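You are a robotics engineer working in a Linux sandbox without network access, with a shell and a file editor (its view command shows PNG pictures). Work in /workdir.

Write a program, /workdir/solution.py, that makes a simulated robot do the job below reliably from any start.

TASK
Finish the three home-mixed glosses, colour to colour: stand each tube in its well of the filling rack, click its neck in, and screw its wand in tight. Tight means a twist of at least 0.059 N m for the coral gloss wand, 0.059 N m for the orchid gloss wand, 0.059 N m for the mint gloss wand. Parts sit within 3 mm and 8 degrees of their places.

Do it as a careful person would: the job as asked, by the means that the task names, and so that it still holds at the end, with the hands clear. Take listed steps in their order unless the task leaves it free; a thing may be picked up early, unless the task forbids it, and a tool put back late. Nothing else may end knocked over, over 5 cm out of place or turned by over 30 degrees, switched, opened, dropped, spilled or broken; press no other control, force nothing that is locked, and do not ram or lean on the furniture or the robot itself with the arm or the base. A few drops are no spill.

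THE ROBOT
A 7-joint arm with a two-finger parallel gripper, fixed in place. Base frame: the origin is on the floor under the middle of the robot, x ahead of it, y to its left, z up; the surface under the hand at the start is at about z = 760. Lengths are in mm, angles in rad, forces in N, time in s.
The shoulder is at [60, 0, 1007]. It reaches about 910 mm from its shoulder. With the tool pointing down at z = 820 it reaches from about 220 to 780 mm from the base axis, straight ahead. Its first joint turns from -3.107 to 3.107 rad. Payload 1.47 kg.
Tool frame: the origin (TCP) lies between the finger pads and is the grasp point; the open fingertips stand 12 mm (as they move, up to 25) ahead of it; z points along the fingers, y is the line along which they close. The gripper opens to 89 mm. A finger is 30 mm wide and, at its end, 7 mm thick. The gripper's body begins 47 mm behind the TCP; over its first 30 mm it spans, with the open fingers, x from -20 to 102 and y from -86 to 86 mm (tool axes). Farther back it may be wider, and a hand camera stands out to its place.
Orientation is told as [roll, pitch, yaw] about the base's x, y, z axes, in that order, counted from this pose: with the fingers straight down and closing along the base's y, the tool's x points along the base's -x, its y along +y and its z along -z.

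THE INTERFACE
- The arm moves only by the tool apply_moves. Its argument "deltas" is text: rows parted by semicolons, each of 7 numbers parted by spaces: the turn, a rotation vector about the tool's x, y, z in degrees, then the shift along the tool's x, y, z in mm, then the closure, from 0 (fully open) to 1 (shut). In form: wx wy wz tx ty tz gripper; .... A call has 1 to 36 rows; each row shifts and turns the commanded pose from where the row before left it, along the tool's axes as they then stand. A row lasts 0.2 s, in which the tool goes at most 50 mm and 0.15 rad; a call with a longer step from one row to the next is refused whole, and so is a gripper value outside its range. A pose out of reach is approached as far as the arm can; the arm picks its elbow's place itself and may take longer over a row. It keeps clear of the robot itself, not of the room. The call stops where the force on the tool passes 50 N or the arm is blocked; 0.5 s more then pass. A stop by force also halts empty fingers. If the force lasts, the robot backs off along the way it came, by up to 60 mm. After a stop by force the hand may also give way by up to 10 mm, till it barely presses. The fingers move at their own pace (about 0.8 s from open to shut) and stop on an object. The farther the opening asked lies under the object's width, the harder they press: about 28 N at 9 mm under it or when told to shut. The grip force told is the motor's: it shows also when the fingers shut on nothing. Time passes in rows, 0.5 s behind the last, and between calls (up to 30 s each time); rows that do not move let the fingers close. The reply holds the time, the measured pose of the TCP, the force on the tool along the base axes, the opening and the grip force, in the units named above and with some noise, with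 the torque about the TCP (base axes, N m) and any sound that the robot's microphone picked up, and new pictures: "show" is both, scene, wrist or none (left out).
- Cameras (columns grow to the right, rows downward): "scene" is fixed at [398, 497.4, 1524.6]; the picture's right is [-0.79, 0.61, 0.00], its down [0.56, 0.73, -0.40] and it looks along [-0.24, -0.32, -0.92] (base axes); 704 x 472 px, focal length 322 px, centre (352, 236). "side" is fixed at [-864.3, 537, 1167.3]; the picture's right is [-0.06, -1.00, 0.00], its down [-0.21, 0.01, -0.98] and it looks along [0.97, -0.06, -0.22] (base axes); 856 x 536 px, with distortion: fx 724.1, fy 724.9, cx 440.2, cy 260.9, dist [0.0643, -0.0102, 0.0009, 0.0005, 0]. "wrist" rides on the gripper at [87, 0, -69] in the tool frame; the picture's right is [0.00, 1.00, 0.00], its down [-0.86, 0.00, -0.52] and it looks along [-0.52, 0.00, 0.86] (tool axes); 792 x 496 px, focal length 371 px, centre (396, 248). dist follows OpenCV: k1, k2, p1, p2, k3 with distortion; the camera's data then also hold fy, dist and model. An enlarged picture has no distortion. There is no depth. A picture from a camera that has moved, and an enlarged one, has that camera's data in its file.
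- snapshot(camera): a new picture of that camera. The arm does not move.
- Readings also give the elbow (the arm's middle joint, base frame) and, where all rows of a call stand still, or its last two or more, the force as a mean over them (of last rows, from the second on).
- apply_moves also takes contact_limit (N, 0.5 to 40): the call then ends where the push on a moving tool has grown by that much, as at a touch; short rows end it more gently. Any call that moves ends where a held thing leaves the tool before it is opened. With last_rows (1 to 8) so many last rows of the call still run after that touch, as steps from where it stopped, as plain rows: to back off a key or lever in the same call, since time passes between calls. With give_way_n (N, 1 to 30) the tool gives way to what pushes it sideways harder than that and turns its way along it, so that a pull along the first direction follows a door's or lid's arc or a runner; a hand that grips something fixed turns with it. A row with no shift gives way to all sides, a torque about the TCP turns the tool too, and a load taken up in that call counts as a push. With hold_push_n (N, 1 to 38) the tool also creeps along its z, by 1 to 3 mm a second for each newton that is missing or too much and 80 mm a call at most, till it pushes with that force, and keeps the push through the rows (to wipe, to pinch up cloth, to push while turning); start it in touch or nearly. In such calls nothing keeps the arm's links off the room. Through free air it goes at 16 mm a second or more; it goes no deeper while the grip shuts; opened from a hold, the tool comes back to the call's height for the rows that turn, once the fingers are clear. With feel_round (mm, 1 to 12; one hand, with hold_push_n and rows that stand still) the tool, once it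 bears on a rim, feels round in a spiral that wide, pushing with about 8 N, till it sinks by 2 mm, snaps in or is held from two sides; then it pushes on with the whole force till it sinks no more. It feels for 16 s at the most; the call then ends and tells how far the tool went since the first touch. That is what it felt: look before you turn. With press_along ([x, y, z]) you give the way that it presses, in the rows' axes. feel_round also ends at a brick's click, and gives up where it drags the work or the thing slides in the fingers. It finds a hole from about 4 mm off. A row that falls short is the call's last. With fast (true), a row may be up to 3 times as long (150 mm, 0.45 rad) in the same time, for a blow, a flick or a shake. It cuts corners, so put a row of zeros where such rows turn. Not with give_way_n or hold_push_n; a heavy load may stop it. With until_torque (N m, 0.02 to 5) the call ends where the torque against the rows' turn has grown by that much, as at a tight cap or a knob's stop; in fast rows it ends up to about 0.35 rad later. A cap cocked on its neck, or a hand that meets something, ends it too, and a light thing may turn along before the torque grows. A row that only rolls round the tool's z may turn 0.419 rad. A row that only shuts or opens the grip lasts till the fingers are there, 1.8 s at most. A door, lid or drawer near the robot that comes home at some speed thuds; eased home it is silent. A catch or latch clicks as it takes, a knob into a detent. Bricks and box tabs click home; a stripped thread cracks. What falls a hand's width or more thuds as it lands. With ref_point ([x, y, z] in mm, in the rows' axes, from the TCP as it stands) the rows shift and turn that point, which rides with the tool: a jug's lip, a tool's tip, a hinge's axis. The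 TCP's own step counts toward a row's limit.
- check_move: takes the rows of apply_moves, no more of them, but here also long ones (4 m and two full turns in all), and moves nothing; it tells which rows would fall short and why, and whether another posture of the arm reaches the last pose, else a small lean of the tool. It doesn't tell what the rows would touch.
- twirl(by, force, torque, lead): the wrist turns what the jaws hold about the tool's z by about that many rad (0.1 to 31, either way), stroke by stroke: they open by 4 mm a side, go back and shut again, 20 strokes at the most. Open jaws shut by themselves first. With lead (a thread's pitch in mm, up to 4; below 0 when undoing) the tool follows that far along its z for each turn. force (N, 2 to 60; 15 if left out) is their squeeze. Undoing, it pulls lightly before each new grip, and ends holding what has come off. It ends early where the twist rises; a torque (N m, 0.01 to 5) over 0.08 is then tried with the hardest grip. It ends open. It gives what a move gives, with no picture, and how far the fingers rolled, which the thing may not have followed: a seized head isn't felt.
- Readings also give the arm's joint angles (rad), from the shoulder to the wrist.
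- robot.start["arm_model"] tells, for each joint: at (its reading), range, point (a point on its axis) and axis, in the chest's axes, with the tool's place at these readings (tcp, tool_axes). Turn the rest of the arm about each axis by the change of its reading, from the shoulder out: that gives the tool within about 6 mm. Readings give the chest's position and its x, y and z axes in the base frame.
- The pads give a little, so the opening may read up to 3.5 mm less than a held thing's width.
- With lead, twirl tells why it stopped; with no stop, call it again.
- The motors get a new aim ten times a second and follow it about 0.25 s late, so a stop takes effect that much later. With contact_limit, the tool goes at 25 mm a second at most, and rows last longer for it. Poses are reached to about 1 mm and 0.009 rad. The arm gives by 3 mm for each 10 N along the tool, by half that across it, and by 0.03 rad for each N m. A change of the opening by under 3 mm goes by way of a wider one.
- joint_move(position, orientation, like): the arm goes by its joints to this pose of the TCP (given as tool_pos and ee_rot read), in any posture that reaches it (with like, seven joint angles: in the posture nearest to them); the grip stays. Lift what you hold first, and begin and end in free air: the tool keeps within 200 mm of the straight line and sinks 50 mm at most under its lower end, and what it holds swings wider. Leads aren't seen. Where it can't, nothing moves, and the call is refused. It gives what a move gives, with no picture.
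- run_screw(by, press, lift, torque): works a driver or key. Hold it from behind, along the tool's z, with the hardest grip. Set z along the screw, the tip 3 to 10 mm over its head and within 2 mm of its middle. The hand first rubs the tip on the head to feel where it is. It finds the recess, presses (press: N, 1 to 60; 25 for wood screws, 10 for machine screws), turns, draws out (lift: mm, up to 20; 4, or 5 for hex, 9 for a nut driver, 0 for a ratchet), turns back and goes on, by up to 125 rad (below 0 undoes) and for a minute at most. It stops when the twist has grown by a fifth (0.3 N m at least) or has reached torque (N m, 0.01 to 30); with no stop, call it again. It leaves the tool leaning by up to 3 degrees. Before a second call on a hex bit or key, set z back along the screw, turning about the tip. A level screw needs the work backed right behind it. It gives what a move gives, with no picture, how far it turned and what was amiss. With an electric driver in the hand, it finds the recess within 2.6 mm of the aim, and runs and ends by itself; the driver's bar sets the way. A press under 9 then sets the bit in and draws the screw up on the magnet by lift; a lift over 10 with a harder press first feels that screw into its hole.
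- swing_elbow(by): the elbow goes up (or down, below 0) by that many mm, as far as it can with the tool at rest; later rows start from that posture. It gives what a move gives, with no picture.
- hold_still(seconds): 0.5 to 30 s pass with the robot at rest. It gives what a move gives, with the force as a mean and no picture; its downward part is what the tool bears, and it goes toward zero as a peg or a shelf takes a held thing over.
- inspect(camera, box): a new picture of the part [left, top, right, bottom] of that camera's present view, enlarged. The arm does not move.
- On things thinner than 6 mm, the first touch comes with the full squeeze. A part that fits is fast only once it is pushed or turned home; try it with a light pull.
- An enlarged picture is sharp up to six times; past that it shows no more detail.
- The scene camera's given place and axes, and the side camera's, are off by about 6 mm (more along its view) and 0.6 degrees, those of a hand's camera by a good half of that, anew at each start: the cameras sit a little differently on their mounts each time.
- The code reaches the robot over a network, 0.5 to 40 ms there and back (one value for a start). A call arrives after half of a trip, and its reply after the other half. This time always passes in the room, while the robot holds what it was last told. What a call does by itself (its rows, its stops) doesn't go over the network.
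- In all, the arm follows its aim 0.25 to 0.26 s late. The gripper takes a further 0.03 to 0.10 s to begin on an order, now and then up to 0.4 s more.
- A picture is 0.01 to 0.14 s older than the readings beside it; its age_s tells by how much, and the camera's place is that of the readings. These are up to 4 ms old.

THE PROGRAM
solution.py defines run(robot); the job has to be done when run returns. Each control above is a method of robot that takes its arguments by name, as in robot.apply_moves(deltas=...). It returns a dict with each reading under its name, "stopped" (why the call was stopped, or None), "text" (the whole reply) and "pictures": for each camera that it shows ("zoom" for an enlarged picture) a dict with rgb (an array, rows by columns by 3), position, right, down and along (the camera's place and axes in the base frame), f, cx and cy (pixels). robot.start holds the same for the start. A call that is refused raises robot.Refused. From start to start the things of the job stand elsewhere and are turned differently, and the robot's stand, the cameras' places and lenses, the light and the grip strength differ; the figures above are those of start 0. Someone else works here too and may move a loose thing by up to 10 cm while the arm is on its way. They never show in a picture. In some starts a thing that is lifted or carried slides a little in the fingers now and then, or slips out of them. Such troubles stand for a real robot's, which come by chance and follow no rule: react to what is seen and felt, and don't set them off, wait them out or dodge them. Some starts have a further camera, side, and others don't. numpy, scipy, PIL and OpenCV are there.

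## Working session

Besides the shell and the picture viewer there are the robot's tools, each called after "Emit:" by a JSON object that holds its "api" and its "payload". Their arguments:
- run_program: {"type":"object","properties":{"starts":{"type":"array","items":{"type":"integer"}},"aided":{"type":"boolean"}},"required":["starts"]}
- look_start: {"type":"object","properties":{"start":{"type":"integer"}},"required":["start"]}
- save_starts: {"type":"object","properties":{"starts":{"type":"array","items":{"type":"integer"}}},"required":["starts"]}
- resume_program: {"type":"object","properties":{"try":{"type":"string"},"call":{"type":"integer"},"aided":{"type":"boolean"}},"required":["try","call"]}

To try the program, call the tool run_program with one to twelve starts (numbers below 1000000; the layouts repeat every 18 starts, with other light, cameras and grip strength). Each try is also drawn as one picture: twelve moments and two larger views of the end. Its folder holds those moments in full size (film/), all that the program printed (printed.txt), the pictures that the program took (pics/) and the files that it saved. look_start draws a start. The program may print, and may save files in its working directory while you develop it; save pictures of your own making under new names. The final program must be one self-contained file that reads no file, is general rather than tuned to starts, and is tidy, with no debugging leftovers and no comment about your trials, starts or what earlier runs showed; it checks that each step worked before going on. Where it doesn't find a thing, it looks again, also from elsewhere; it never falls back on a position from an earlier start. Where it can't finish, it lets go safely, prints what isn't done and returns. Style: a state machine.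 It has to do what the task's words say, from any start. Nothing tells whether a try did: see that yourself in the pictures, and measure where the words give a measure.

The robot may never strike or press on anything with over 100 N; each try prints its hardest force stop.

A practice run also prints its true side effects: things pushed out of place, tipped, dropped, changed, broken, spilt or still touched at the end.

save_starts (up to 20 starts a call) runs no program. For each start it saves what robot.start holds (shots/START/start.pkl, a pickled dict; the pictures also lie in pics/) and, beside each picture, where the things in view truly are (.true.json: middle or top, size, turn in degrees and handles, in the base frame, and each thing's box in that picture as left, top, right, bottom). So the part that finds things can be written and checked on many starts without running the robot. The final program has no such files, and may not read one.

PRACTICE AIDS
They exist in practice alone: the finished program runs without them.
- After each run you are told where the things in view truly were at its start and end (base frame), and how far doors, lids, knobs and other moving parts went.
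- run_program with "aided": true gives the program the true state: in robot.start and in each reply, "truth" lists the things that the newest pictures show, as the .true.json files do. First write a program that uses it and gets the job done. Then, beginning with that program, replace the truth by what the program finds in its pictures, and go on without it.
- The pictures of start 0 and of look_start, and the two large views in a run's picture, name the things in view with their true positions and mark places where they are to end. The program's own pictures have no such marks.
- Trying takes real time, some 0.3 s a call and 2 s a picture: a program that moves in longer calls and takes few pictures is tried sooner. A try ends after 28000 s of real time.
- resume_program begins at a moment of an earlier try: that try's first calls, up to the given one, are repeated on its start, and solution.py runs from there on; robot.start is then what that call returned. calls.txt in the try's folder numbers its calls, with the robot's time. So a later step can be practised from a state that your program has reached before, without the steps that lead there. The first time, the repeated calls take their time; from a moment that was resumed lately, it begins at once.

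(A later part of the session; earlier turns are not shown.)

```bash
cd /workdir; cat dev/p_plan.py dev/p_things.py
```

```text
class Relief:
    """The heights of things (sets of points) on the ground, each widened by a margin."""

    CELL, CELLS = 2.0, 1200

    def __init__(self, ground, things, margin):
        heights = np.full((self.CELLS, self.CELLS), ground, np.float32)
        for points in sorted(things, key=lambda thing: thing[:, 2].max()):
            cv2.fillConvexPoly(heights, cv2.convexHull(self.cells(points)), max(ground, points[:, 2].max()))
        size = 2 * round(margin / self.CELL) + 1
        self.heights = cv2.dilate(heights, cv2.getStructuringElement(cv2.MORPH_ELLIPSE, (size, size)))

    def cells(self, points):
        return np.clip(np.rint(points[:, :2] / self.CELL) + self.CELLS // 2, 0, self.CELLS - 1).astype(np.int32)

    def at(self, points):
        columns, rows = self.cells(points).T
        return self.heights[rows, columns]

    def clearance(self, stance, shape=HAND):
        """How far a shape, given in the tool frame, could sink from this stance."""
        points = stance.place + shape @ stance.axes.T
        return (points[:, 2] - self.at(points)).min()

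    def route(self, start, end, shape=HAND, gap=12.0):
        """Stances that lead up, across and down; a strong lean is taken or given up on the spot."""
        level = [start, *(s._replace(lean=np.clip(s.lean, -15 * DEG, 25 * DEG)) for s in (start, end)), end]
        height = gap + max(s.place[2] - self.clearance(s, shape)
                           for a, b in zip(level, level[1:]) for s in [a, *a.steps_to(b, 10)])
        stances = [start] + [s.raised(max(0.0, height - s.place[2])) for s in level] + [end]
        return [b for a, b in zip(stances, stances[1:])
                if np.linalg.norm(np.hstack(b) - np.hstack(a)) > 1e-6] or [end]


class Scene:
    """What is known of the table."""

    CLUTTER = 30.0  # height allowed for the other things that lie about

    def __init__(self):
        self.table = 760.0
        self.poses = {}   # of the fixtures
        self.slots = {}   # colour -> its place on the rack
        self.parts = []

    def put(self, fixture, pose):
        """Notes a fixture's pose; what it holds goes along."""
        for part in self.parts:
            if part.holder is fixture:
                old, new = Placement.upright(self.poses[fixture]), Placement.upright(pose)
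                part.placement = part.placement.seen_from(old.top, old.axes).carried(new.top, new.axes)
        self.poses[fixture] = pose

    def home(self, part):
        pose = self.poses[part.kind.fixture]
        return Pose(pose.at(part.home), pose.yaw)

    def seat(self, part):
        """The part's pose once it is set into its well, or into the part before it."""
        rack = self.poses[RACK]
        mouth = Pose(rack.at(WELLS[self.slots[part.colour]]), rack.yaw)
        for other in self.parts:
            if other.colour == part.colour and other.done:
                mouth = other.placement.pose
        return Pose(mouth.top + (part.kind.length - part.kind.sink) * UP, mouth.yaw)

    def free_spots(self):
        """Points on the table in front of the rack."""
        return self.poses[RACK].at([[along, -ahead, -RACK.size[2]] for ahead in (105, 85) for along in (0, 70, -70)])

    def things(self, without=None):
        return ([pose.at(BOX_CORNERS * fixture.size) for fixture, pose in self.poses.items()]
                + [part.placement.at(part.kind.hull) for part in self.parts if part is not without])

    def skyline(self, without=None):
        return Relief(self.table + self.CLUTTER, self.things(without), 8)

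    def lookalikes(self, part):
        """The other things of the job that have the part's colour."""
        label = LABELS[self.slots[part.colour]]
        things = [self.poses[RACK].at(label + lattice((-29, 29), (-16, 14), (0, 0), 60)),
                  self.poses[RACK].at(label + lattice((-29, 29), (-16, -14), (-RACK.size[2], 0), 60))]
        for other in self.parts:
            if other.colour == part.colour and other is not part:
                things.append(other.placement.at(lattice((-13, 13), (-13, 13), (other.kind.body.bottom - 2, 0), 60)))
        return things


# ---------------------------------------------------------------- Planning a grip and a delivery

class Grip(NamedTuple):
    stance: Stance
    held: Placement  # of the part, in the tool frame


class Goal(NamedTuple):
    """Where a part's middle is to be, the tool's yaw there, and the part's tilt about the closing line."""
    middle: np.ndarray
    yaw: float
    tilt: float = 0.0
    is_seat: bool = False

    def placement(self, kind):
        axes = turn("z", self.yaw) @ turn("y", self.tilt)
        return Placement(self.middle - axes @ kind.middle, axes)

    def stance(self, kind, held):
        lean = wrap(upright_lean(held.axes) + self.tilt)
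        return Stance(self.middle - tool_axes(self.yaw, lean) @ held.at(kind.middle), self.yaw, lean)

    def approach(self, kind, held):
        return self.stance(kind, held).raised(12 + kind.sink * self.is_seat)


def upright_lean(axes):
    """The lean at which a part with these axes in the tool frame stands upright."""
    return np.arctan2(axes[0, 2], -axes[2, 2])


def squared_up(placement, pivot):
    """A placement in the tool frame, once the pads have centred and aligned the part."""
    axes = tool_axes(0, upright_lean(placement.axes)).T
    return Placement(placement.at(pivot) * [1, 0, 1] - axes @ pivot, axes)


class Planner:
    """Finds a grip on a part and a goal for it, both within reach and clear of all else."""

    LEANS = np.arange(-36, 61, 6) * DEG
    SHIFTS = lattice((-14, 14), (0, 0), (-6, 16), 2)
    HOVER = 35.0

    def __init__(self, arm, scene, part):
        self.arm, self.scene, self.part, self.kind = arm, scene, part, part.kind
        self.relief = Relief(scene.table, scene.things(part), 2)
        self.skyline, self.skyline_with_part = scene.skyline(part), scene.skyline()

    def admits(self, stance):
        return (self.LEANS[0] - 3 * DEG < stance.lean < self.LEANS[-1] + 3 * DEG and self.arm.reaches(stance)
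                and self.relief.clearance(stance) > 1.2)

    def grip_yaws(self, placement):
        lines = sorted(placement.axes.T[:2], key=lambda line: abs(line[2]))
        if self.kind.is_round and abs(placement.axes[2, 2]) < 0.98:
            lines = [np.cross(placement.axes[:, 2], UP)]
        elif self.kind.is_round and self.part.holder is None:
            lines = ring(1, 12)[:6]
        lines = [lines[0]] + [line for line in lines[1:] if abs(line[2]) < 0.25]
        return [self.arm.easy_yaw(placement.top, np.arctan2(-line[0], line[1]) + half)
                for line in lines for half in (0, np.pi)]

    def grips(self, placement):
        """The grips in which the pads get enough of the part's waist, the plainest first."""
        upper, lower = WAND_STEM if self.kind is WAND and placement.axes[2, 2] < -0.9 else self.kind.waist
        half = 4 if self.kind.is_round else 10
        waist, pivot = lattice((-half, half), (0, 0), (-lower, -upper), 1.5), -(upper + lower) / 2 * UP
        plain, options = (FINGER_REACH - (lower - upper) / 2) * UP, []
        plain_yaw = self.arm.front_yaw(placement.pose) if self.part.holder else self.arm.easy_yaw(placement.top)
        for yaw, lean in itertools.product(self.grip_yaws(placement), self.LEANS):
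            axes = tool_axes(yaw, lean)
            place = placement.at(pivot) - axes @ plain
            held = squared_up(placement.seen_from(place, axes), pivot)
            touched = held.at(waist) + self.SHIFTS[:, None]
            shares = ((np.abs(touched[..., 0]) < 15.1) & (touched[..., 2] < FINGER_REACH + 0.1)).mean(axis=1)
            strain = abs(lean) + 0.3 * abs(yaw - plain_yaw)
            for shift, share in zip(self.SHIFTS, shares):
                sideways, _, ahead = (held.at(self.kind.hull) + shift).T
                if share > 0.35 and np.all(ahead > np.where(sideways < 40, -40, -58)):
                    grip = Grip(Stance(place - axes @ shift, yaw, lean), Placement(held.top + shift, held.axes))
                    options.append((strain - 2 * share + np.linalg.norm(shift) / 30, grip))
        return (grip for _, grip in sorted(options, key=lambda option: option[0])
                if self.admits(grip.stance) and not any(map(grip.stance.resembles, self.part.blocked)))

    def yaws_at(self, point, yaw, step):
        easy = self.arm.easy_yaw(point)
        return sorted((self.arm.easy_yaw(point, yaw + k) for k in np.arange(0, 2 * np.pi - 0.01, step)),
                      key=lambda option: abs(option - easy))

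    def seat_goals(self):
        seat = self.scene.seat(self.part)
        return [Goal(seat.at(self.kind.middle), yaw, is_seat=True)
                for yaw in self.yaws_at(seat.top, seat.yaw, (15 if self.kind.is_round else 90) * DEG)]

    def standing_goals(self):
        return self.with_room(Goal(spot - self.kind.middle, yaw) for spot in self.scene.free_spots()
                              for yaw in self.yaws_at(spot, self.scene.poses[RACK].yaw, 30 * DEG))

    def lying_goals(self):
        return self.with_room(Goal(spot + 11 * UP, self.arm.easy_yaw(spot) + swing * DEG, tilt * DEG)
                              for spot in self.scene.free_spots() for swing in (90, -90, 65, -65) for tilt in (90, -90))

    def with_room(self, goals):
        room = lattice((-16, 16), (-16, 16), (-self.kind.length - 5, 5), 8)
        return [goal for goal in goals if self.relief.at(goal.placement(self.kind).at(room)).max() < self.scene.table + 1]

    def upright_goals(self):
        """Where a part that lies is stood up: a wand cannot stand on the table."""
        return self.seat_goals() if self.kind is WAND else self.standing_goals()

    def pairs(self, grips, goals):
        for grip in grips:
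            leans = {tilt: wrap(upright_lean(grip.held.axes) + tilt) for tilt in {goal.tilt for goal in goals}}
            for goal in goals:
                if abs(leans[goal.tilt]) < 65 * DEG and self.admits(goal.stance(self.kind, grip.held)):
                    yield grip, goal

    def way_to_grip(self, grip):
        return self.skyline_with_part.route(self.arm.stance, grip.stance.raised(self.HOVER))

    def way_to_goal(self, grip, goal):
        shape = np.vstack([HAND, grip.held.at(self.kind.hull)])
        return self.skyline.route(grip.stance, goal.approach(self.kind, grip.held), shape)

    def choose(self, grips, goals, in_hand=False):
        """The first grip and goal to which the arm finds its way, or None."""
        tried = set()
        for grip, goal in self.pairs(grips, goals):
            key = (grip.stance.yaw, grip.stance.lean, goal.yaw, goal.tilt, *goal.middle)
            if key not in tried and len(tried) < 200:
                tried.add(key)
                route = [] if in_hand else self.way_to_grip(grip) + [grip.stance]
                route += self.way_to_goal(grip, goal) + [goal.stance(self.kind, grip.held)]
                if all(map(self.arm.reaches, route)) and self.arm.can_follow(route):
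                    return grip, goal
        return None

    def from_the_table(self):
        """Straight to the seat if the part stands; else it is stood up, if need be after being laid anew."""
        placement = self.part.placement
        if placement.tilt < DEG:
            plan = self.choose(self.grips(placement), self.seat_goals())
            if plan:
                return plan
        grips = list(self.grips(placement))
        plan = self.choose(grips, self.upright_goals())
        for goal in self.lying_goals():
            if not plan and any(self.pairs(grips, [goal])):
                if any(self.pairs(self.grips(goal.placement(self.kind)), self.upright_goals())):
                    plan = self.choose(grips, [goal])
        return plan

    def stroke(self):
        """The stances between which the fingertips best draw a lying part into the open, or None."""
        placement, options = self.part.placement, []
        if abs(placement.axes[2, 2]) > 0.5:
            return None
        middle = placement.at(self.kind.body.middle)
        body = placement.at(lattice((-9, 9), (-9, 9), (-self.kind.length, 0), 9))
        for way, ahead, half in itertools.product(ring(1, 24), range(-12, 13, 4), (0, np.pi)):
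            # A round part rolls at half the hand's pace, until it comes out from under the fingertips.
            rolls = self.kind.is_round * np.linalg.norm(np.cross(way, placement.axes[:, 2]))
            length = min(45.0, 2 * (13 - ahead) / max(rolls, 0.01))
            yaw = self.arm.easy_yaw(middle, np.arctan2(way[1], way[0]) + half)
            start = Stance(middle + (11 + FINGER_REACH) * UP + ahead * way, yaw, 0.0)
            end = start._replace(place=start.place + length * way)
            shift = length * (way - self.kind.is_round * (way - (way @ placement.axes[:, 2]) * placement.axes[:, 2]) / 2)
            if length > 10 and self.admits(start) and self.admits(end):
                crowding = np.mean([self.relief.at(middle + shift + ring(r, 36)) for r in range(15, 80, 5)])
                rubbing = np.mean(self.relief.at(body + shift) > middle[2])
                strain = 0.1 * abs(yaw - self.arm.easy_yaw(middle)) + 0.01 * abs(ahead)
                options.append((crowding + 100 * rubbing + strain, start, end))
        for _, start, end in sorted(options, key=lambda option: option[0])[:20]:
            if self.arm.can_follow(self.skyline_with_part.route(self.arm.stance, start) + [end]):
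                return start, end
        return None

    def from_the_hand(self, held, may_seat):
        goals = self.seat_goals() * may_seat + self.standing_goals() * (self.kind is not WAND) + self.lying_goals()
        return self.choose([Grip(self.arm.stance, held)], goals, in_hand=True)


# ---------------------------------------------------------------- The things

@dataclass(eq=False)
class Fixture:
    name: str
    size: tuple
    outlines: list


@dataclass(eq=False)
class Kind:
    """What the parts of one kind have in common."""
    name: str
    fixture: Fixture  # holds the parts at first
    homes: list       # the middles of their tops there
    length: float
    sink: float       # how far the foot goes into the mouth that takes it
    slack: float      # how far short of that it may be let go
    play: float       # how far its top may then lean off the middle
    waist: tuple      # from and to which depth under its top it is gripped
    rests: tuple      # tilts at which it can lie on a level surface, either end first
    prisms: list      # its pieces, the coloured one first

    @property
    def body(self):
        return self.prisms[0]

    @property
    def is_round(self):
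        return self.body.corner == self.body.width / 2

    @property
    def middle(self):
        return -self.length / 2 * UP

    @property
    def hull(self):
        return lattice((-11, 11), (-11, 11), (-self.length, 0), 22)

    def outlines(self, colour):
        """The coloured face, as seen from above."""
        if self.is_round:
            return [Outline.circle(colour, self.body.top * UP, self.body.width)]
        return [Outline.rectangle(colour, self.body.top * UP, self.body.width, self.body.width)]


BOX_CORNERS = np.array(list(itertools.product((-0.5, 0.5), (-0.5, 0.5), (-1.0, 0.0))))
SLOTS = (-1, 0, 1)
LABELS = [np.array([62.0 * k, -20.0, 0.0]) for k in SLOTS]
WELLS = [np.array([62.0 * k, 9.0, 0.0]) for k in SLOTS]
TUBE_HOMES = [np.array([56.0 * k, 28.0, 48.0]) for k in SLOTS]
NECK_HOMES = [np.array([56.0 * k, -28.0, 20.0]) for k in SLOTS]
WAND_HOMES = [np.array([56.0 * k, 0.0, 38.0]) for k in SLOTS]
LABEL_OUTLINES = [Outline.rectangle("tint", label, 52, 22) for label in LABELS]
RACK_RIM = Outline.rectangle("white", np.zeros(3), 200, 70, count=16)

RACK = Fixture("rack", (200, 70, 34), LABEL_OUTLINES + [
    Outline.rectangle("light", well, 24, 24, count=2, sign=-1) for well in WELLS])
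BOARD = Fixture("tube board", (170, 105, 16), [Outline.rectangle("light", np.zeros(3), 170, 105, count=16)] + [
    Outline.rectangle("tint", home - 9 * UP, 22, 22, count=2) for home in NECK_HOMES])
BLOCK = Fixture("wand block", (170, 60, 62), [Outline.rectangle("light", np.zeros(3), 170, 60, count=16)] + [
    Outline.circle("tint", home, 21, count=12) for home in WAND_HOMES])

TUBE = Kind("tube", BOARD, TUBE_HOMES, 58, 26, 12, 2.5, (0, 22), (0, 90 * DEG), [
    Prism(15, 1.7, -14.2, -55.2), Prism(21.65, 1.7, -0.3, -58, False), Prism(17.4, 0.5, 0, 0, False)])
NECK = Kind("neck", BOARD, NECK_HOMES, 28, 8, 4, 2.5, (9.2, 17.8), (0, 90 * DEG, 113 * DEG), [
    Prism(22, 2.3, -9.2, -19.9), Prism(12.4, 6.2, -0.2, -9.3), Prism(10.3, 5.15, -0.2, -0.2, False),
    Prism(14.4, 0.5, -20, -28)])
WAND = Kind("wand", BLOCK, WAND_HOMES, 90, 55, 2, 10, (0, 25), (0, 90 * DEG), [
    Prism(20.6, 10.3, -0.4, -38.8), Prism(3.5, 1.75, -38.8, -88)])
KINDS = (TUBE, NECK, WAND)

WAND_STEM = (62, 86)  # takes the waist's place when a wand stands on its cap
THREAD_LEAD, THREAD_TRAVEL = 2.0, 5.0
TIGHT_TWIST = 0.059


@dataclass(eq=False)
class Part:
    kind: Kind
    colour: str
    home: np.ndarray
    placement: Placement  # as last known
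    holder: Fixture       # None while it is in the hand or astray
    handled: bool = False
    done: bool = False
    setbacks: int = 0
    blocked: list = field(default_factory=list)  # stances in which the hand could not get at it

    def __str__(self):
        return f"the {self.colour} {self.kind.name}"


def colours_at(view, points):
    """Which of the three points shows which colour: a dict from the colour to the point's index."""
    steps = np.arange(-6.0, 7.0, 2.0)
    patches = np.array(points)[:, None] + np.array(list(itertools.product(steps, steps, [0.0])))
    amounts = np.array([np.nan_to_num(view.read(colour, patches)).mean(axis=1) for colour in HUES])
    order = max(itertools.permutations(range(3)), key=lambda o: amounts[range(3), o].sum())
    return dict(zip(HUES, order))
```

```bash
cd /workdir; cat dev/hook.py dev/x5.py f.sh; head -12 runs/020_start2/printed.txt | cut -c1-220; echo; tail -32 runs/020_start2/calls.txt | cut -c1-200 | head -8; grep -n "stop\|Stop" runs/020_start2/calls.txt | cut -c1-200 | head
```

```text
import pickle, time, traceback
class Spy:
    def __init__(s, robot):
        s.r=robot; s.start=robot.start; s.Refused=robot.Refused; s.T={}; s.n=0; s.log=open('log.txt','w'); s.tag=''; s.note(robot.start)
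    def P(s,*x): print(*x,file=s.log,flush=True)
    def note(s,rep):
        for t in rep.get('truth') or []:
            o=s.T.get(t['name'])
            if o and 'gloss' not in t['name'] and (np.linalg.norm(np.subtract(o['centre'],t['centre']))>1.5): s.P('   !!MOVED',t['name'],o['centre'],t['centre'],o['yaw'],t['yaw'])
            s.T[t['name']]=t
    def __getattr__(s,name):
        f=getattr(s.r,name)
        def call(**k):
            rep=f(**k); s.note(rep); s.n+=1
            if name in('snapshot','inspect'):
                p=rep['pictures'].get('zoom') or rep['pictures'][k['camera']]
                src=rep if 'tool_pos' in rep else s.job.arm.reading
                pickle.dump(dict(pic=p,rep={a:b for a,b in src.items() if a!='pictures'},T=dict(s.T),truth=rep.get('truth'),mount=s.job.eye.mount,held=s.job.held and (s.job.held.top,s.job.held.axes)),open(f'{s.n:03d}_{s.tag}.pkl','wb'))
                pass
            elif name=='check_move':
                if 'fall short' in rep['text']: s.P('  check',rep['text'][:160])
            elif name=='joint_move': s.P('  joint_move',s.job.arm.reading['joint angles'],'->',rep['joint angles'])
            elif name!='hold_still':
                o={a:b for a,b in k.items() if a!='deltas'}
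                if o or rep.get('stopped') or rep.get('heard') or 'out of reach' in rep['text']:
                    s.P(f'  #{s.n}',name,o,'t',rep.get('time'),rep.get('tool_pos'),'F',rep.get('ft_force'),'op',rep.get('opening'),rep.get('heard') or '',(rep.get('stopped') or '').replace('the force on the tool changed by as much as was asked','TOUCH').split(';')[0][:90], ' | '.join(l for l in rep['text'].split('\n') if ':' not in l[:20] and not l.startswith('joints allow'))[:300] if ('feel_round' in o or name=='twirl' or 'out of reach' in rep['text']) else '')
            return rep
        return call
def fmt(x):
    if isinstance(x,Pose): return f'Pose({np.round(x.top,2)},{x.yaw/DEG:.1f})'
    if isinstance(x,Placement): return f'Pl({np.round(x.top,1)},ax{np.round(x.axes[:,2],3)})'
    if isinstance(x,list): return str([np.round(v).tolist() for v in x])
    if isinstance(x,tuple): return '('+', '.join(map(fmt,x))+')'
    if isinstance(x,(float,np.floating)): return f'{x:.3f}'
    if isinstance(x,np.ndarray): return str(np.round(x,4))
    if isinstance(x,View): return 'view'
    return str(x)
def run(robot):
    np.set_printoptions(suppress=True)
    spy=Spy(robot); job=Job(spy); spy.job=job; G=globals()
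    def true(): 
        t=job.part and spy.T.get(f'{job.part.colour} gloss {job.part.kind.name}')
        return f"true {t['centre']} top {t['foot_top_z'][1]} yaw {t['yaw']} tilt {t['tilt']}" if t else ''
    def wrap_(f,name,state=False):
        def g(*a,**k):
            if state:
                spy.tag=f"{name}_{job.part.kind.name}_{job.part.colour}" if job.part else name; spy.P(spy.tag,'t',job.arm.reading['time'],'#',spy.n)
            try: r=f(*a,**k)
            except Setback as e:
                if state: spy.P('  SETBACK',e)
                raise
            if name=='plan' and job.goal: spy.P('    grip',fmt(tuple(job.grip.stance)),'goal',fmt(tuple(job.goal)),'lean %.0f'%(job.goal.stance(job.part.kind,job.grip.held).lean/DEG))
            if not state: spy.P('   ',name,fmt(r),true() if name in('see_upright','see_held','touch_top','see_stray') else '',fmt(job.held) if name=='see_held' else '')
            return r
        return g
    for st in State:
        if hasattr(job,st.name.lower()): setattr(job,st.name.lower(),wrap_(getattr(job,st.name.lower()),st.name.lower(),True))
    for n in ('see_upright','see_held','touch_top','see_stray','find_fixture','twist_borne'): setattr(job,n,wrap_(getattr(job,n),n))
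    for n in ('scan','fit','calibrate','find_placement','patches'): G.setdefault('_'+n,G[n]); G[n]=wrap_(G['_'+n],n)
    if 'tweak' in G: tweak(job,spy)
    try: job.run()
    except Exception: spy.P(traceback.format_exc()); raise


def tweak(job,spy):
    import glob
    t=round(spy.start['time']); run,f,col={1562:('019_start2','781','mint'),1563:('019_start2','781','mint')}.get(t) or ('019_start16','829','mint')
    def setup():
        d=pickle.load(open(glob.glob(f'/workdir/runs/{run}/{f}_*.pkl')[0],'rb')); T=d['T']; sc=job.scene; job.eye.mount=d['mount']
        up=lambda t:Pose(at_height(t['centre'],t['foot_top_z'][1]),t['yaw']*DEG)
        import re
        m=re.search(r'calibrate \(\[.*?\], Pose\(\[(.*?)\],(.*?)\)',open(f'/workdir/runs/{run}/log.txt').read())
        sc.poses={RACK:Pose(np.array(m[1].split(),float),float(m[2])*DEG),BOARD:up(T['tube board']),BLOCK:up(T['wand block'])}; sc.slots=dict(coral=0,orchid=1,mint=2)
        for K in KINDS:
            for c,i in sc.slots.items():
                p=Part(K,c,K.homes[1],None,RACK,True); p.placement=Placement.upright(sc.seat(p)); p.done=not(K is WAND and c==col); sc.parts.append(p)
                if not p.done: p.holder=None; p.placement=Placement(at_height(T[f'{c} gloss wand']['centre'],760),np.eye(3))
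        job.arm.set_opening(38)
        return State.CHOOSE
    job.survey=setup
#!/bin/bash
sed -n "/$2/,\$p" $1 | grep -v "^    scan\|^    fit\|^choose\|^grasp\|^check_\|^click\|^carry\|^regroup\|^locate\|^plan\|^set_down\|find_fixture\|see_upright None\|touch_top\|SETBACK dropped\|find_placement\|^search\|^insert\|joint_move\|^  check\|^screw\|^drag" | sed "s/apply_moves //; s/'contact_limit'/cl/" | awk '/cl: 3/{n++; if(n>3) next} !/cl: 3/{n=0} {print}' | cut -c1-${4:-190} | head -$3
locate, the mint wand: row 1 steps farther than a row can; nothing moved
locate, the mint wand: row 1 steps farther than a row can; nothing moved
locate, the mint wand: row 1 steps farther than a row can; nothing moved
locate, the mint wand: row 1 steps farther than a row can; nothing moved
locate, the mint wand: row 1 steps farther than a row can; nothing moved
locate, the mint wand: row 1 steps farther than a row can; nothing moved
locate, the mint wand: row 1 steps farther than a row can; nothing moved
locate, the mint wand: row 1 steps farther than a row can; nothing moved
locate, the mint wand: row 1 steps farther than a row can; nothing moved
locate, the mint wand: row 1 steps farther than a row can; nothing moved
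locate, the mint wand: row 1 steps farther than a row can; nothing moved
locate, the mint wand: row 1 steps farther than a row can; nothing moved

779 1440.7 s apply_moves
780 1441.7 s hold_still
781 1441.7 s snapshot
782 1442.5 s apply_moves
783 1442.5 s check_move
784 1443.3 s apply_moves
785 1443.3 s check_move
786 1444.1 s apply_moves
```

```bash
cd /workdir; ./f.sh runs/021_start16/log.txt survey 70 230; head -20 runs/021_start16/printed.txt | cut -c1-200
```

```text
All three glosses are finished.
```

```bash
cd /workdir; head -70 runs/021_start16/log.txt | cut -c1-260; echo ....; tail -45 runs/020_start2/calls.txt | cut -c1-200 | tr '\n' ';'; echo; grep -n "#78[0-9]\|#77[0-9]\|# 7[5-9][0-9]" runs/019_start2/log.txt | cut -c1-220 | head -20; ls runs/019_start2/*.pkl | tail -8; ls runs/020_start2/film
```

```text
choose t 1349.7 # 1
locate_wand_mint t 1349.7 # 1
    scan (Pose([498.61 430.35 794.15],-45.0), 0.936)  
    fit (Pose([498.58 427.75 794.15],-45.0), 0.842)  
    find_fixture view  
    scan (Pose([548.75 390.23 881.15],-45.0), 0.945)  
    fit (Pose([548.98 390.67 881.15],-45.0), 0.312)  
    see_upright None true [643.0, 374.0, 771.0] top 784.0 yaw 121.0 tilt 90 
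    scan (Pose([623. 235. 860.],-40.0), 0.000)  
    fit (Pose([623. 235. 860.],-40.0), 0.000)  
    see_upright None true [643.0, 374.0, 771.0] top 784.0 yaw 121.0 tilt 90 
    scan (Pose([631. 243. 822.],-40.0), 0.640)  
    fit (Pose([630.87 243.37 822.  ],-39.8), 0.640)  
    find_fixture view  
    scan (Pose([622.87 235.37 860.  ],-39.8), 0.000)  
    fit (Pose([622.87 235.37 860.  ],-39.8), 0.000)  
    see_upright None true [643.0, 374.0, 771.0] top 784.0 yaw 121.0 tilt 90 
search_wand_mint t 1364.7 # 21
    patches [[621.0, 366.0, 785.0], [784.0, 528.0, 785.0]]  
    patches [[621.0, 361.0, 785.0]]  
    find_placement (Pl([603.3 351.  770.4],ax[-0.863 -0.504 -0.01 ]), 0.650)  
    see_stray Pl([603.3 351.  770.4],ax[-0.863 -0.504 -0.01 ]) true [643.0, 374.0, 771.0] top 784.0 yaw 121.0 tilt 90 
plan_wand_mint t 1390.1 # 41
    grip ([619.3042 360.3266 786.4892], -2.613, 0.000) goal ([424.2669 353.5682 771.15  ], -0.800, 1.571, False) lean -1
grasp_wand_mint t 1390.1 # 42
  #46 apply_moves {'contact_limit': 4} t 1425.1 [619.4, 361.0, 786.5] F [0.3, 0.2, -0.1] op 37.5   
carry_wand_mint t 1426.9 # 48
set_down_wand_mint t 1435.0 # 51
  #52 apply_moves {'contact_limit': 2} t 1437.2 [442.8, 334.7, 786.1] F [-0.1, -0.1, 0.9] op 20.9  stopped in row 8: TOUCH 
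    patches [[441.0, 334.0, 771.0]]  
    find_placement (Pl([454.  319.5 769.9],ax[ 0.692 -0.722 -0.016]), 0.683)  
    see_stray Pl([454.  319.5 769.9],ax[ 0.692 -0.722 -0.016]) true [422.0, 352.0, 771.0] top 785.0 yaw -136.0 tilt 90 
plan_wand_mint t 1462.9 # 71
    grip ([448.644  325.0939 790.3965], -3.948, -0.524) goal ([548.7493 390.2306 836.15  ], -1.572, 0.000, True) lean 61
grasp_wand_mint t 1462.9 # 72
  #77 apply_moves {'contact_limit': 4} t 1501.1 [448.7, 325.1, 790.6] F [-0.6, 0.1, -0.3] op 38.0   
carry_wand_mint t 1502.9 # 79
insert_wand_mint t 1514.0 # 84
    see_held None true [550.0, 390.0, 902.0] top 947.0 yaw 27.0 tilt 1 Pl([16.9  0.  14.4],ax[ 0.874  0.    -0.487])
  #90 apply_moves {'contact_limit': 3} t 1523.7 [549.1, 369.8, 873.4] F [0.5, 0.2, 0.7] op 21.1  stopped in row 22: TOUCH 
check_wand_mint t 1525.9 # 92
    scan (Pose([548.75 391.23 881.15],-45.0), 0.966)  
    fit (Pose([548.78 391.   881.15],-45.0), 0.844)  
    see_upright Pose([548.78 391.   881.15],-45.0) true [549.0, 391.0, 836.0] top 881.0 yaw 27.0 tilt 0 
screw_wand_mint t 1531.7 # 98
  #100 apply_moves {'contact_limit': 4} t 1535.9 [548.3, 390.2, 880.6] F [-0.2, 0.3, 0.0] op 37.9   
  #103 twirl {'by': 22, 'lead': 2.0, 'torque': 0.0767} t 1591.1 [548.5, 389.8, 877.3] F [0.2, -0.4, 0.6] op 32.0  the twist at the wrist rose to the torque asked for 
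    twist_borne 0.161  
  #130 apply_moves {'contact_limit': 3} t 1620.3 [548.8, 390.4, 900.0] F [0.1, 0.1, -0.3] op 0.0  stopped in row 10: TOUCH 
    touch_top -0.740 true [549.0, 390.0, 831.0] top 876.0 yaw 24.0 tilt 0 
choose_wand_mint t 1622.2 # 132
park t 1622.2 # 132
....
766 1427.4 s inspect;767 1429.0 s apply_moves;768 1430.0 s hold_still;769 1430.1 s inspect;770 1432.2 s apply_moves;771 1433.3 s hold_still;772 1433.4 s inspect;773 1434.9 s apply_moves;774 1435.9 s hold_still;775 1436.0 s inspect;776 1437.6 s apply_moves;777 1438.6 s hold_still;778 1438.8 s inspect;779 1440.7 s apply_moves;780 1441.7 s hold_still;781 1441.7 s snapshot;782 1442.5 s apply_moves;783 1442.5 s check_move;784 1443.3 s apply_moves;785 1443.3 s check_move;786 1444.1 s apply_moves;787 1444.1 s check_move;788 1444.9 s apply_moves;789 1444.9 s check_move;790 1445.7 s apply_moves;791 1445.7 s check_move;792 1446.5 s apply_moves;793 1446.5 s check_move;794 1447.3 s apply_moves;795 1447.4 s check_move;796 1448.1 s apply_moves;797 1448.2 s check_move;798 1448.9 s apply_moves;799 1449.0 s check_move;800 1449.7 s apply_moves;801 1449.8 s check_move;802 1450.5 s apply_moves;803 1450.6 s check_move;804 1451.3 s apply_moves;805 1451.3 s check_move;806 1452.1 s apply_moves;807 1452.1 s check_move;808 1452.9 s apply_moves;809 1453.6 s apply_moves;810 1454.3 s apply_moves;
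412:choose_wand_orchid t 1527.7 # 751
413:locate_wand_mint t 1527.7 # 751
417:plan_wand_mint t 1531.0 # 754
419:grasp_wand_mint t 1531.0 # 755
422:regroup_wand_mint t 1544.2 # 762
423:choose_wand_mint t 1545.1 # 763
424:locate_wand_mint t 1545.1 # 763
440:search_wand_mint t 1559.5 # 778
447:plan_wand_mint t 1583.5 # 793
449:drag_wand_mint t 1583.5 # 793
451:regroup_wand_mint t 1583.5 # 793
452:choose_wand_mint t 1613.6 # 794
453:locate_wand_mint t 1613.6 # 794
runs/019_start2/836_locate_wand_mint.pkl
runs/019_start2/839_locate_wand_mint.pkl
runs/019_start2/842_locate_wand_mint.pkl
runs/019_start2/845_search_wand_mint.pkl
runs/019_start2/848_search_wand_mint.pkl
runs/019_start2/851_search_wand_mint.pkl
runs/019_start2/854_search_wand_mint.pkl
runs/019_start2/857_search_wand_mint.pkl
00_0s.png
01_53s.png
02_87s.png
03_170s.png
04_310s.png
05_428s.png
06_655s.png
07_883s.png
08_1092s.png
09_1344s.png
10_1568s.png
11_1896s.png
```

View /workdir/runs/020_start2/film.png

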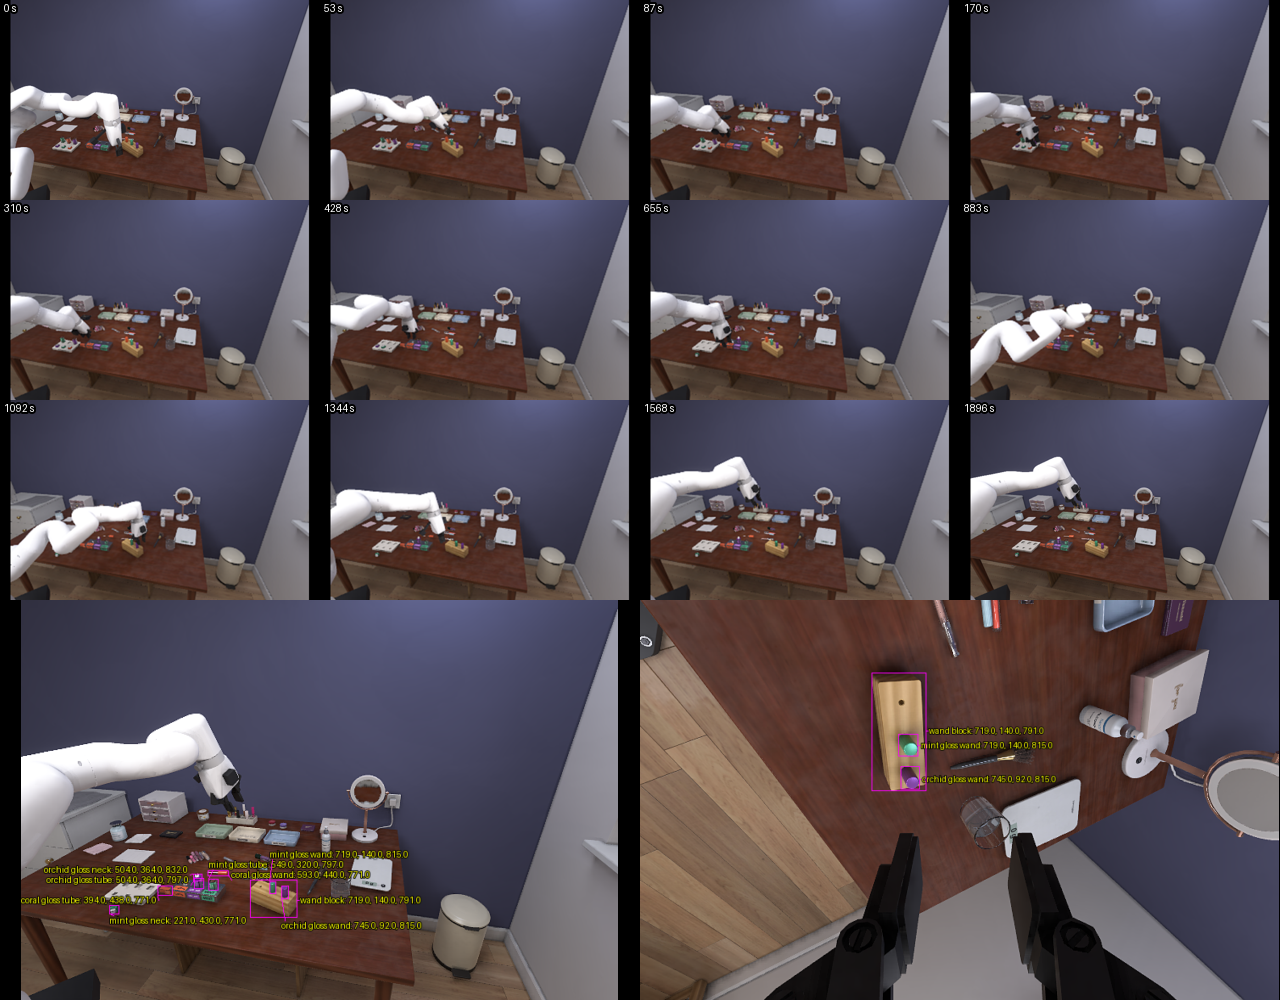

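```bash
cd /workdir; grep -n "stopped in\|blocked" runs/019_start16/log.txt runs/019_start2/log.txt | grep -v TOUCH | cut -c1-260 | head; cat dev/ed.py; cat build.sh; sed -n 1,60p dev/mock.py | cut -c1-200
```

```text
def sub(f,*pairs):
    f='/workdir/dev/'+f; s=open(f).read()
    for a,b in pairs:
        assert a in s,(f,a); s=s.replace(a,b)
    open(f,'w').write(s)
#!/bin/bash
# build.sh [extra files]: with no argument the final program
cd /workdir; cat dev/p_head.py dev/p_arm.py dev/p_view.py dev/p_solid.py dev/p_stray.py dev/p_things.py dev/p_plan.py dev/p_job.py "$@" > solution.py; python -c "import ast;ast.parse(open('solution.py').read())"; python -m pyflakes solution.py 2>/dev/null | head; wc -l solution.py
"""Crude stand-in for the simulator: kinematic hand, painted pictures. Only for catching logic errors."""
import sys,os,numpy as np,cv2,runpy,json
from scipy.spatial.transform import Rotation as Rot
D='/tmp/mock'+sys.argv[1]; os.makedirs(D,exist_ok=True); os.chdir(D); os.system(f'rm -f {D}/*')
S=runpy.run_path('/workdir/solution.py'); g=S['Job'].__init__.__globals__; globals().update({k:v for k,v in g.items() if not k.startswith('__')})
COL=dict(coral=(225,105,68),orchid=(135,75,165),mint=(85,175,135))
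def prism(pl,w,l,c,top,bot,col):
    a=(np.arange(4)[:,None]*90+np.linspace(.1,89.9,5)).ravel()*DEG; o=np.c_[np.cos(a),np.sin(a),0*a]; r=np.sign(o)*([w/2-c,l/2-c,0])+o*c
    T,B=pl.at(r+top*UP),pl.at(r+bot*UP)
    return [(T,col),(B[::-1],col)]+[(np.array([T[i],B[i],B[(i+1)%20],T[(i+1)%20]]),col) for i in range(20)]
class Refused(Exception): pass
class Mock:
    Refused=Refused
    def __init__(s,n,drops):
        T={t['name']:t for f in __import__('glob').glob(f'/workdir/shots/{n}/pics/*.true.json') for t in json.load(open(f))['things']}
        s.rng=np.random.default_rng(n); s.drops=drops
        up=lambda t:Placement(at_height(t['centre'],t['foot_top_z'][1]),turn('z',t['yaw']*DEG))
        s.rack,s.board=up(T['filling rack']),up(T['tube board']); m=up(T['mint gloss wand']); s.block=Placement(m.top-38*UP,m.axes); s.parts={}
        for K,F,order in((TUBE,s.board,'mint coral orchid'),(NECK,s.board,'orchid mint coral'),(WAND,s.block,'coral mint orchid')):
            for c,h in zip(order.split(),K.homes): s.parts[K,c]=Placement(F.at(h),F.axes)
        s.p=np.array([300.,350,1090]); s.R=TOOL_DOWN.copy(); s.yaw=0.; s.op=89.; s.held=None; s.t=0; s.mount=s.rng.normal(size=6)*[2,2,2,.004,.004,.004]; s.tight=set(); s.since=0
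        s.start=s.rep(); s.start['pictures']={'wrist':s.pic(370.7,396,248)}
    def rep(s,stopped=None,**k):
        b=np.arctan2(s.p[1],s.p[0]-60)
        return dict(stopped=stopped,text='',time=s.t,tool_pos=s.p.round(1),ee_rot=Rot.from_matrix(s.R@TOOL_DOWN).as_euler('xyz').round(3),ft_force=np.zeros(3),moment=[0,0,.15*(s.held in s.tight)],open
    def pic(s,f,cx,cy):
        d=dict(rgb=np.zeros((496,792,3),'u1'),f=f,cx=cx,cy=cy); v=View(d,s.p,s.R,s.mount); im=np.full((496,792,3),(90,48,38),'u1')
        def paint(polys,cull=True):
            for P,c in sorted(polys,key=lambda x:-np.linalg.norm(x[0].mean(0)-v.place)):
                n=np.cross(P[1]-P[0],P[len(P)//2]-P[0]); n/=np.linalg.norm(n)+1e-9
                if (cull and n@(v.place-P[0])<0) or ((P-v.place)@v.axes[:,2]).min()<10: continue
                cv2.fillConvexPoly(im,np.rint(v.project(P)*16).astype('i4'),[x*(.6+.4*max(n[2],0)) for x in c],cv2.LINE_AA,4)
        paint(prism(s.board,170,105,3,0,-16,(190,185,175))); paint(prism(s.rack,200,70,3,0,-34,(170,170,170)))
        for c,l,w in zip(COL,LABELS,WELLS):
            paint(prism(Placement(s.rack.at(l),s.rack.axes),52,22,.1,0,0,COL[c])[:1]); paint(prism(Placement(s.rack.at(w),s.rack.axes),25,25,.1,0,0,(60,60,60))[:1])
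        paint(prism(s.block,170,60,3,0,-62,(190,155,100))); items=[]
        for (K,c),pl in s.parts.items():
            P={TUBE:[(21.65,1.7,-.3,-58,(55,50,48))],NECK:[(12.4,6.2,-.2,-9.3,(190,190,190)),(22,2.3,-9.2,-19.9,COL[c]),(14.4,.5,-20,-28,(150,150,150))],WAND:[(20.6,10.3,-.3,-38.8,COL[c]),(3.5,1.75,-3
            for w,cc,t,b,col in P:
                if pl.axes[2,2]>.99 and (K,c)!=s.held and b<-25 and K is not TUBE and w<15: continue
                e=pl.local(v.place)[2]; items.append((np.linalg.norm(pl.at(-K.length/2*UP)-v.place)+.01*abs(e-(t+b)/2),prism(pl,w,w,cc,t,b,col)))
            if K is TUBE: items.append((items[-1][0]-.001,prism(pl,15,15,1.7,-14.2,-55,COL[c])))
        for _,P in sorted(items,key=lambda x:-x[0]): paint(P)
        d['rgb']=np.clip(cv2.GaussianBlur(im,(0,0),.8)+s.rng.normal(size=im.shape)*2,0,255).astype('u1'); return d
    def snapshot(s,camera): return s.rep(pictures={'wrist':s.pic(370.7,396,248)})
    def inspect(s,camera,box):
        k=792/(box[2]-box[0]); return s.rep(pictures={'zoom':s.pic(370.7*k,(396-box[0])*k,(248-box[1])*k)})
    def hold_still(s,seconds): return s.rep()
    def check_move(s,deltas): assert deltas.count(';')<36; return s.rep()
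    def seat(s,K,c): return s.rack.at(WELLS[list(COL).index(c)])+UP*{TUBE:32,NECK:52,WAND:87}[K]
    def twirl(s,**k):
        if s.held and s.held not in s.tight: s.parts[s.held].top[2]-=5; s.p[2]-=5; s.tight.add(s.held)
        s.held=None; s.op=30; return s.rep()
    def fall(s,key,how):
        K=key[0]; pl=s.parts[key]
        for _ in range(999):
            xy=pl.top+s.rng.normal(size=3)*70
            if all((abs(F.local(xy))[:2]>np.array(z)/2+K.length/2+8).any() for F,z in((s.rack,(200,70)),(s.board,(170,105)),(s.block,(170,60)))): break
        A=turn('z',s.rng.uniform(0,7))@turn('y',dict(lie=np.pi/2,stand=0,flip=np.pi)[how]); z=760+(K.length/2 if how!='lie' else 10.8)
        s.parts[key]=Placement(at_height(xy,z)+A[:,2]*K.length/2,A); print('MOCK drop',key[1],K.name,how,xy.round(),A[:,2].round(2))
```

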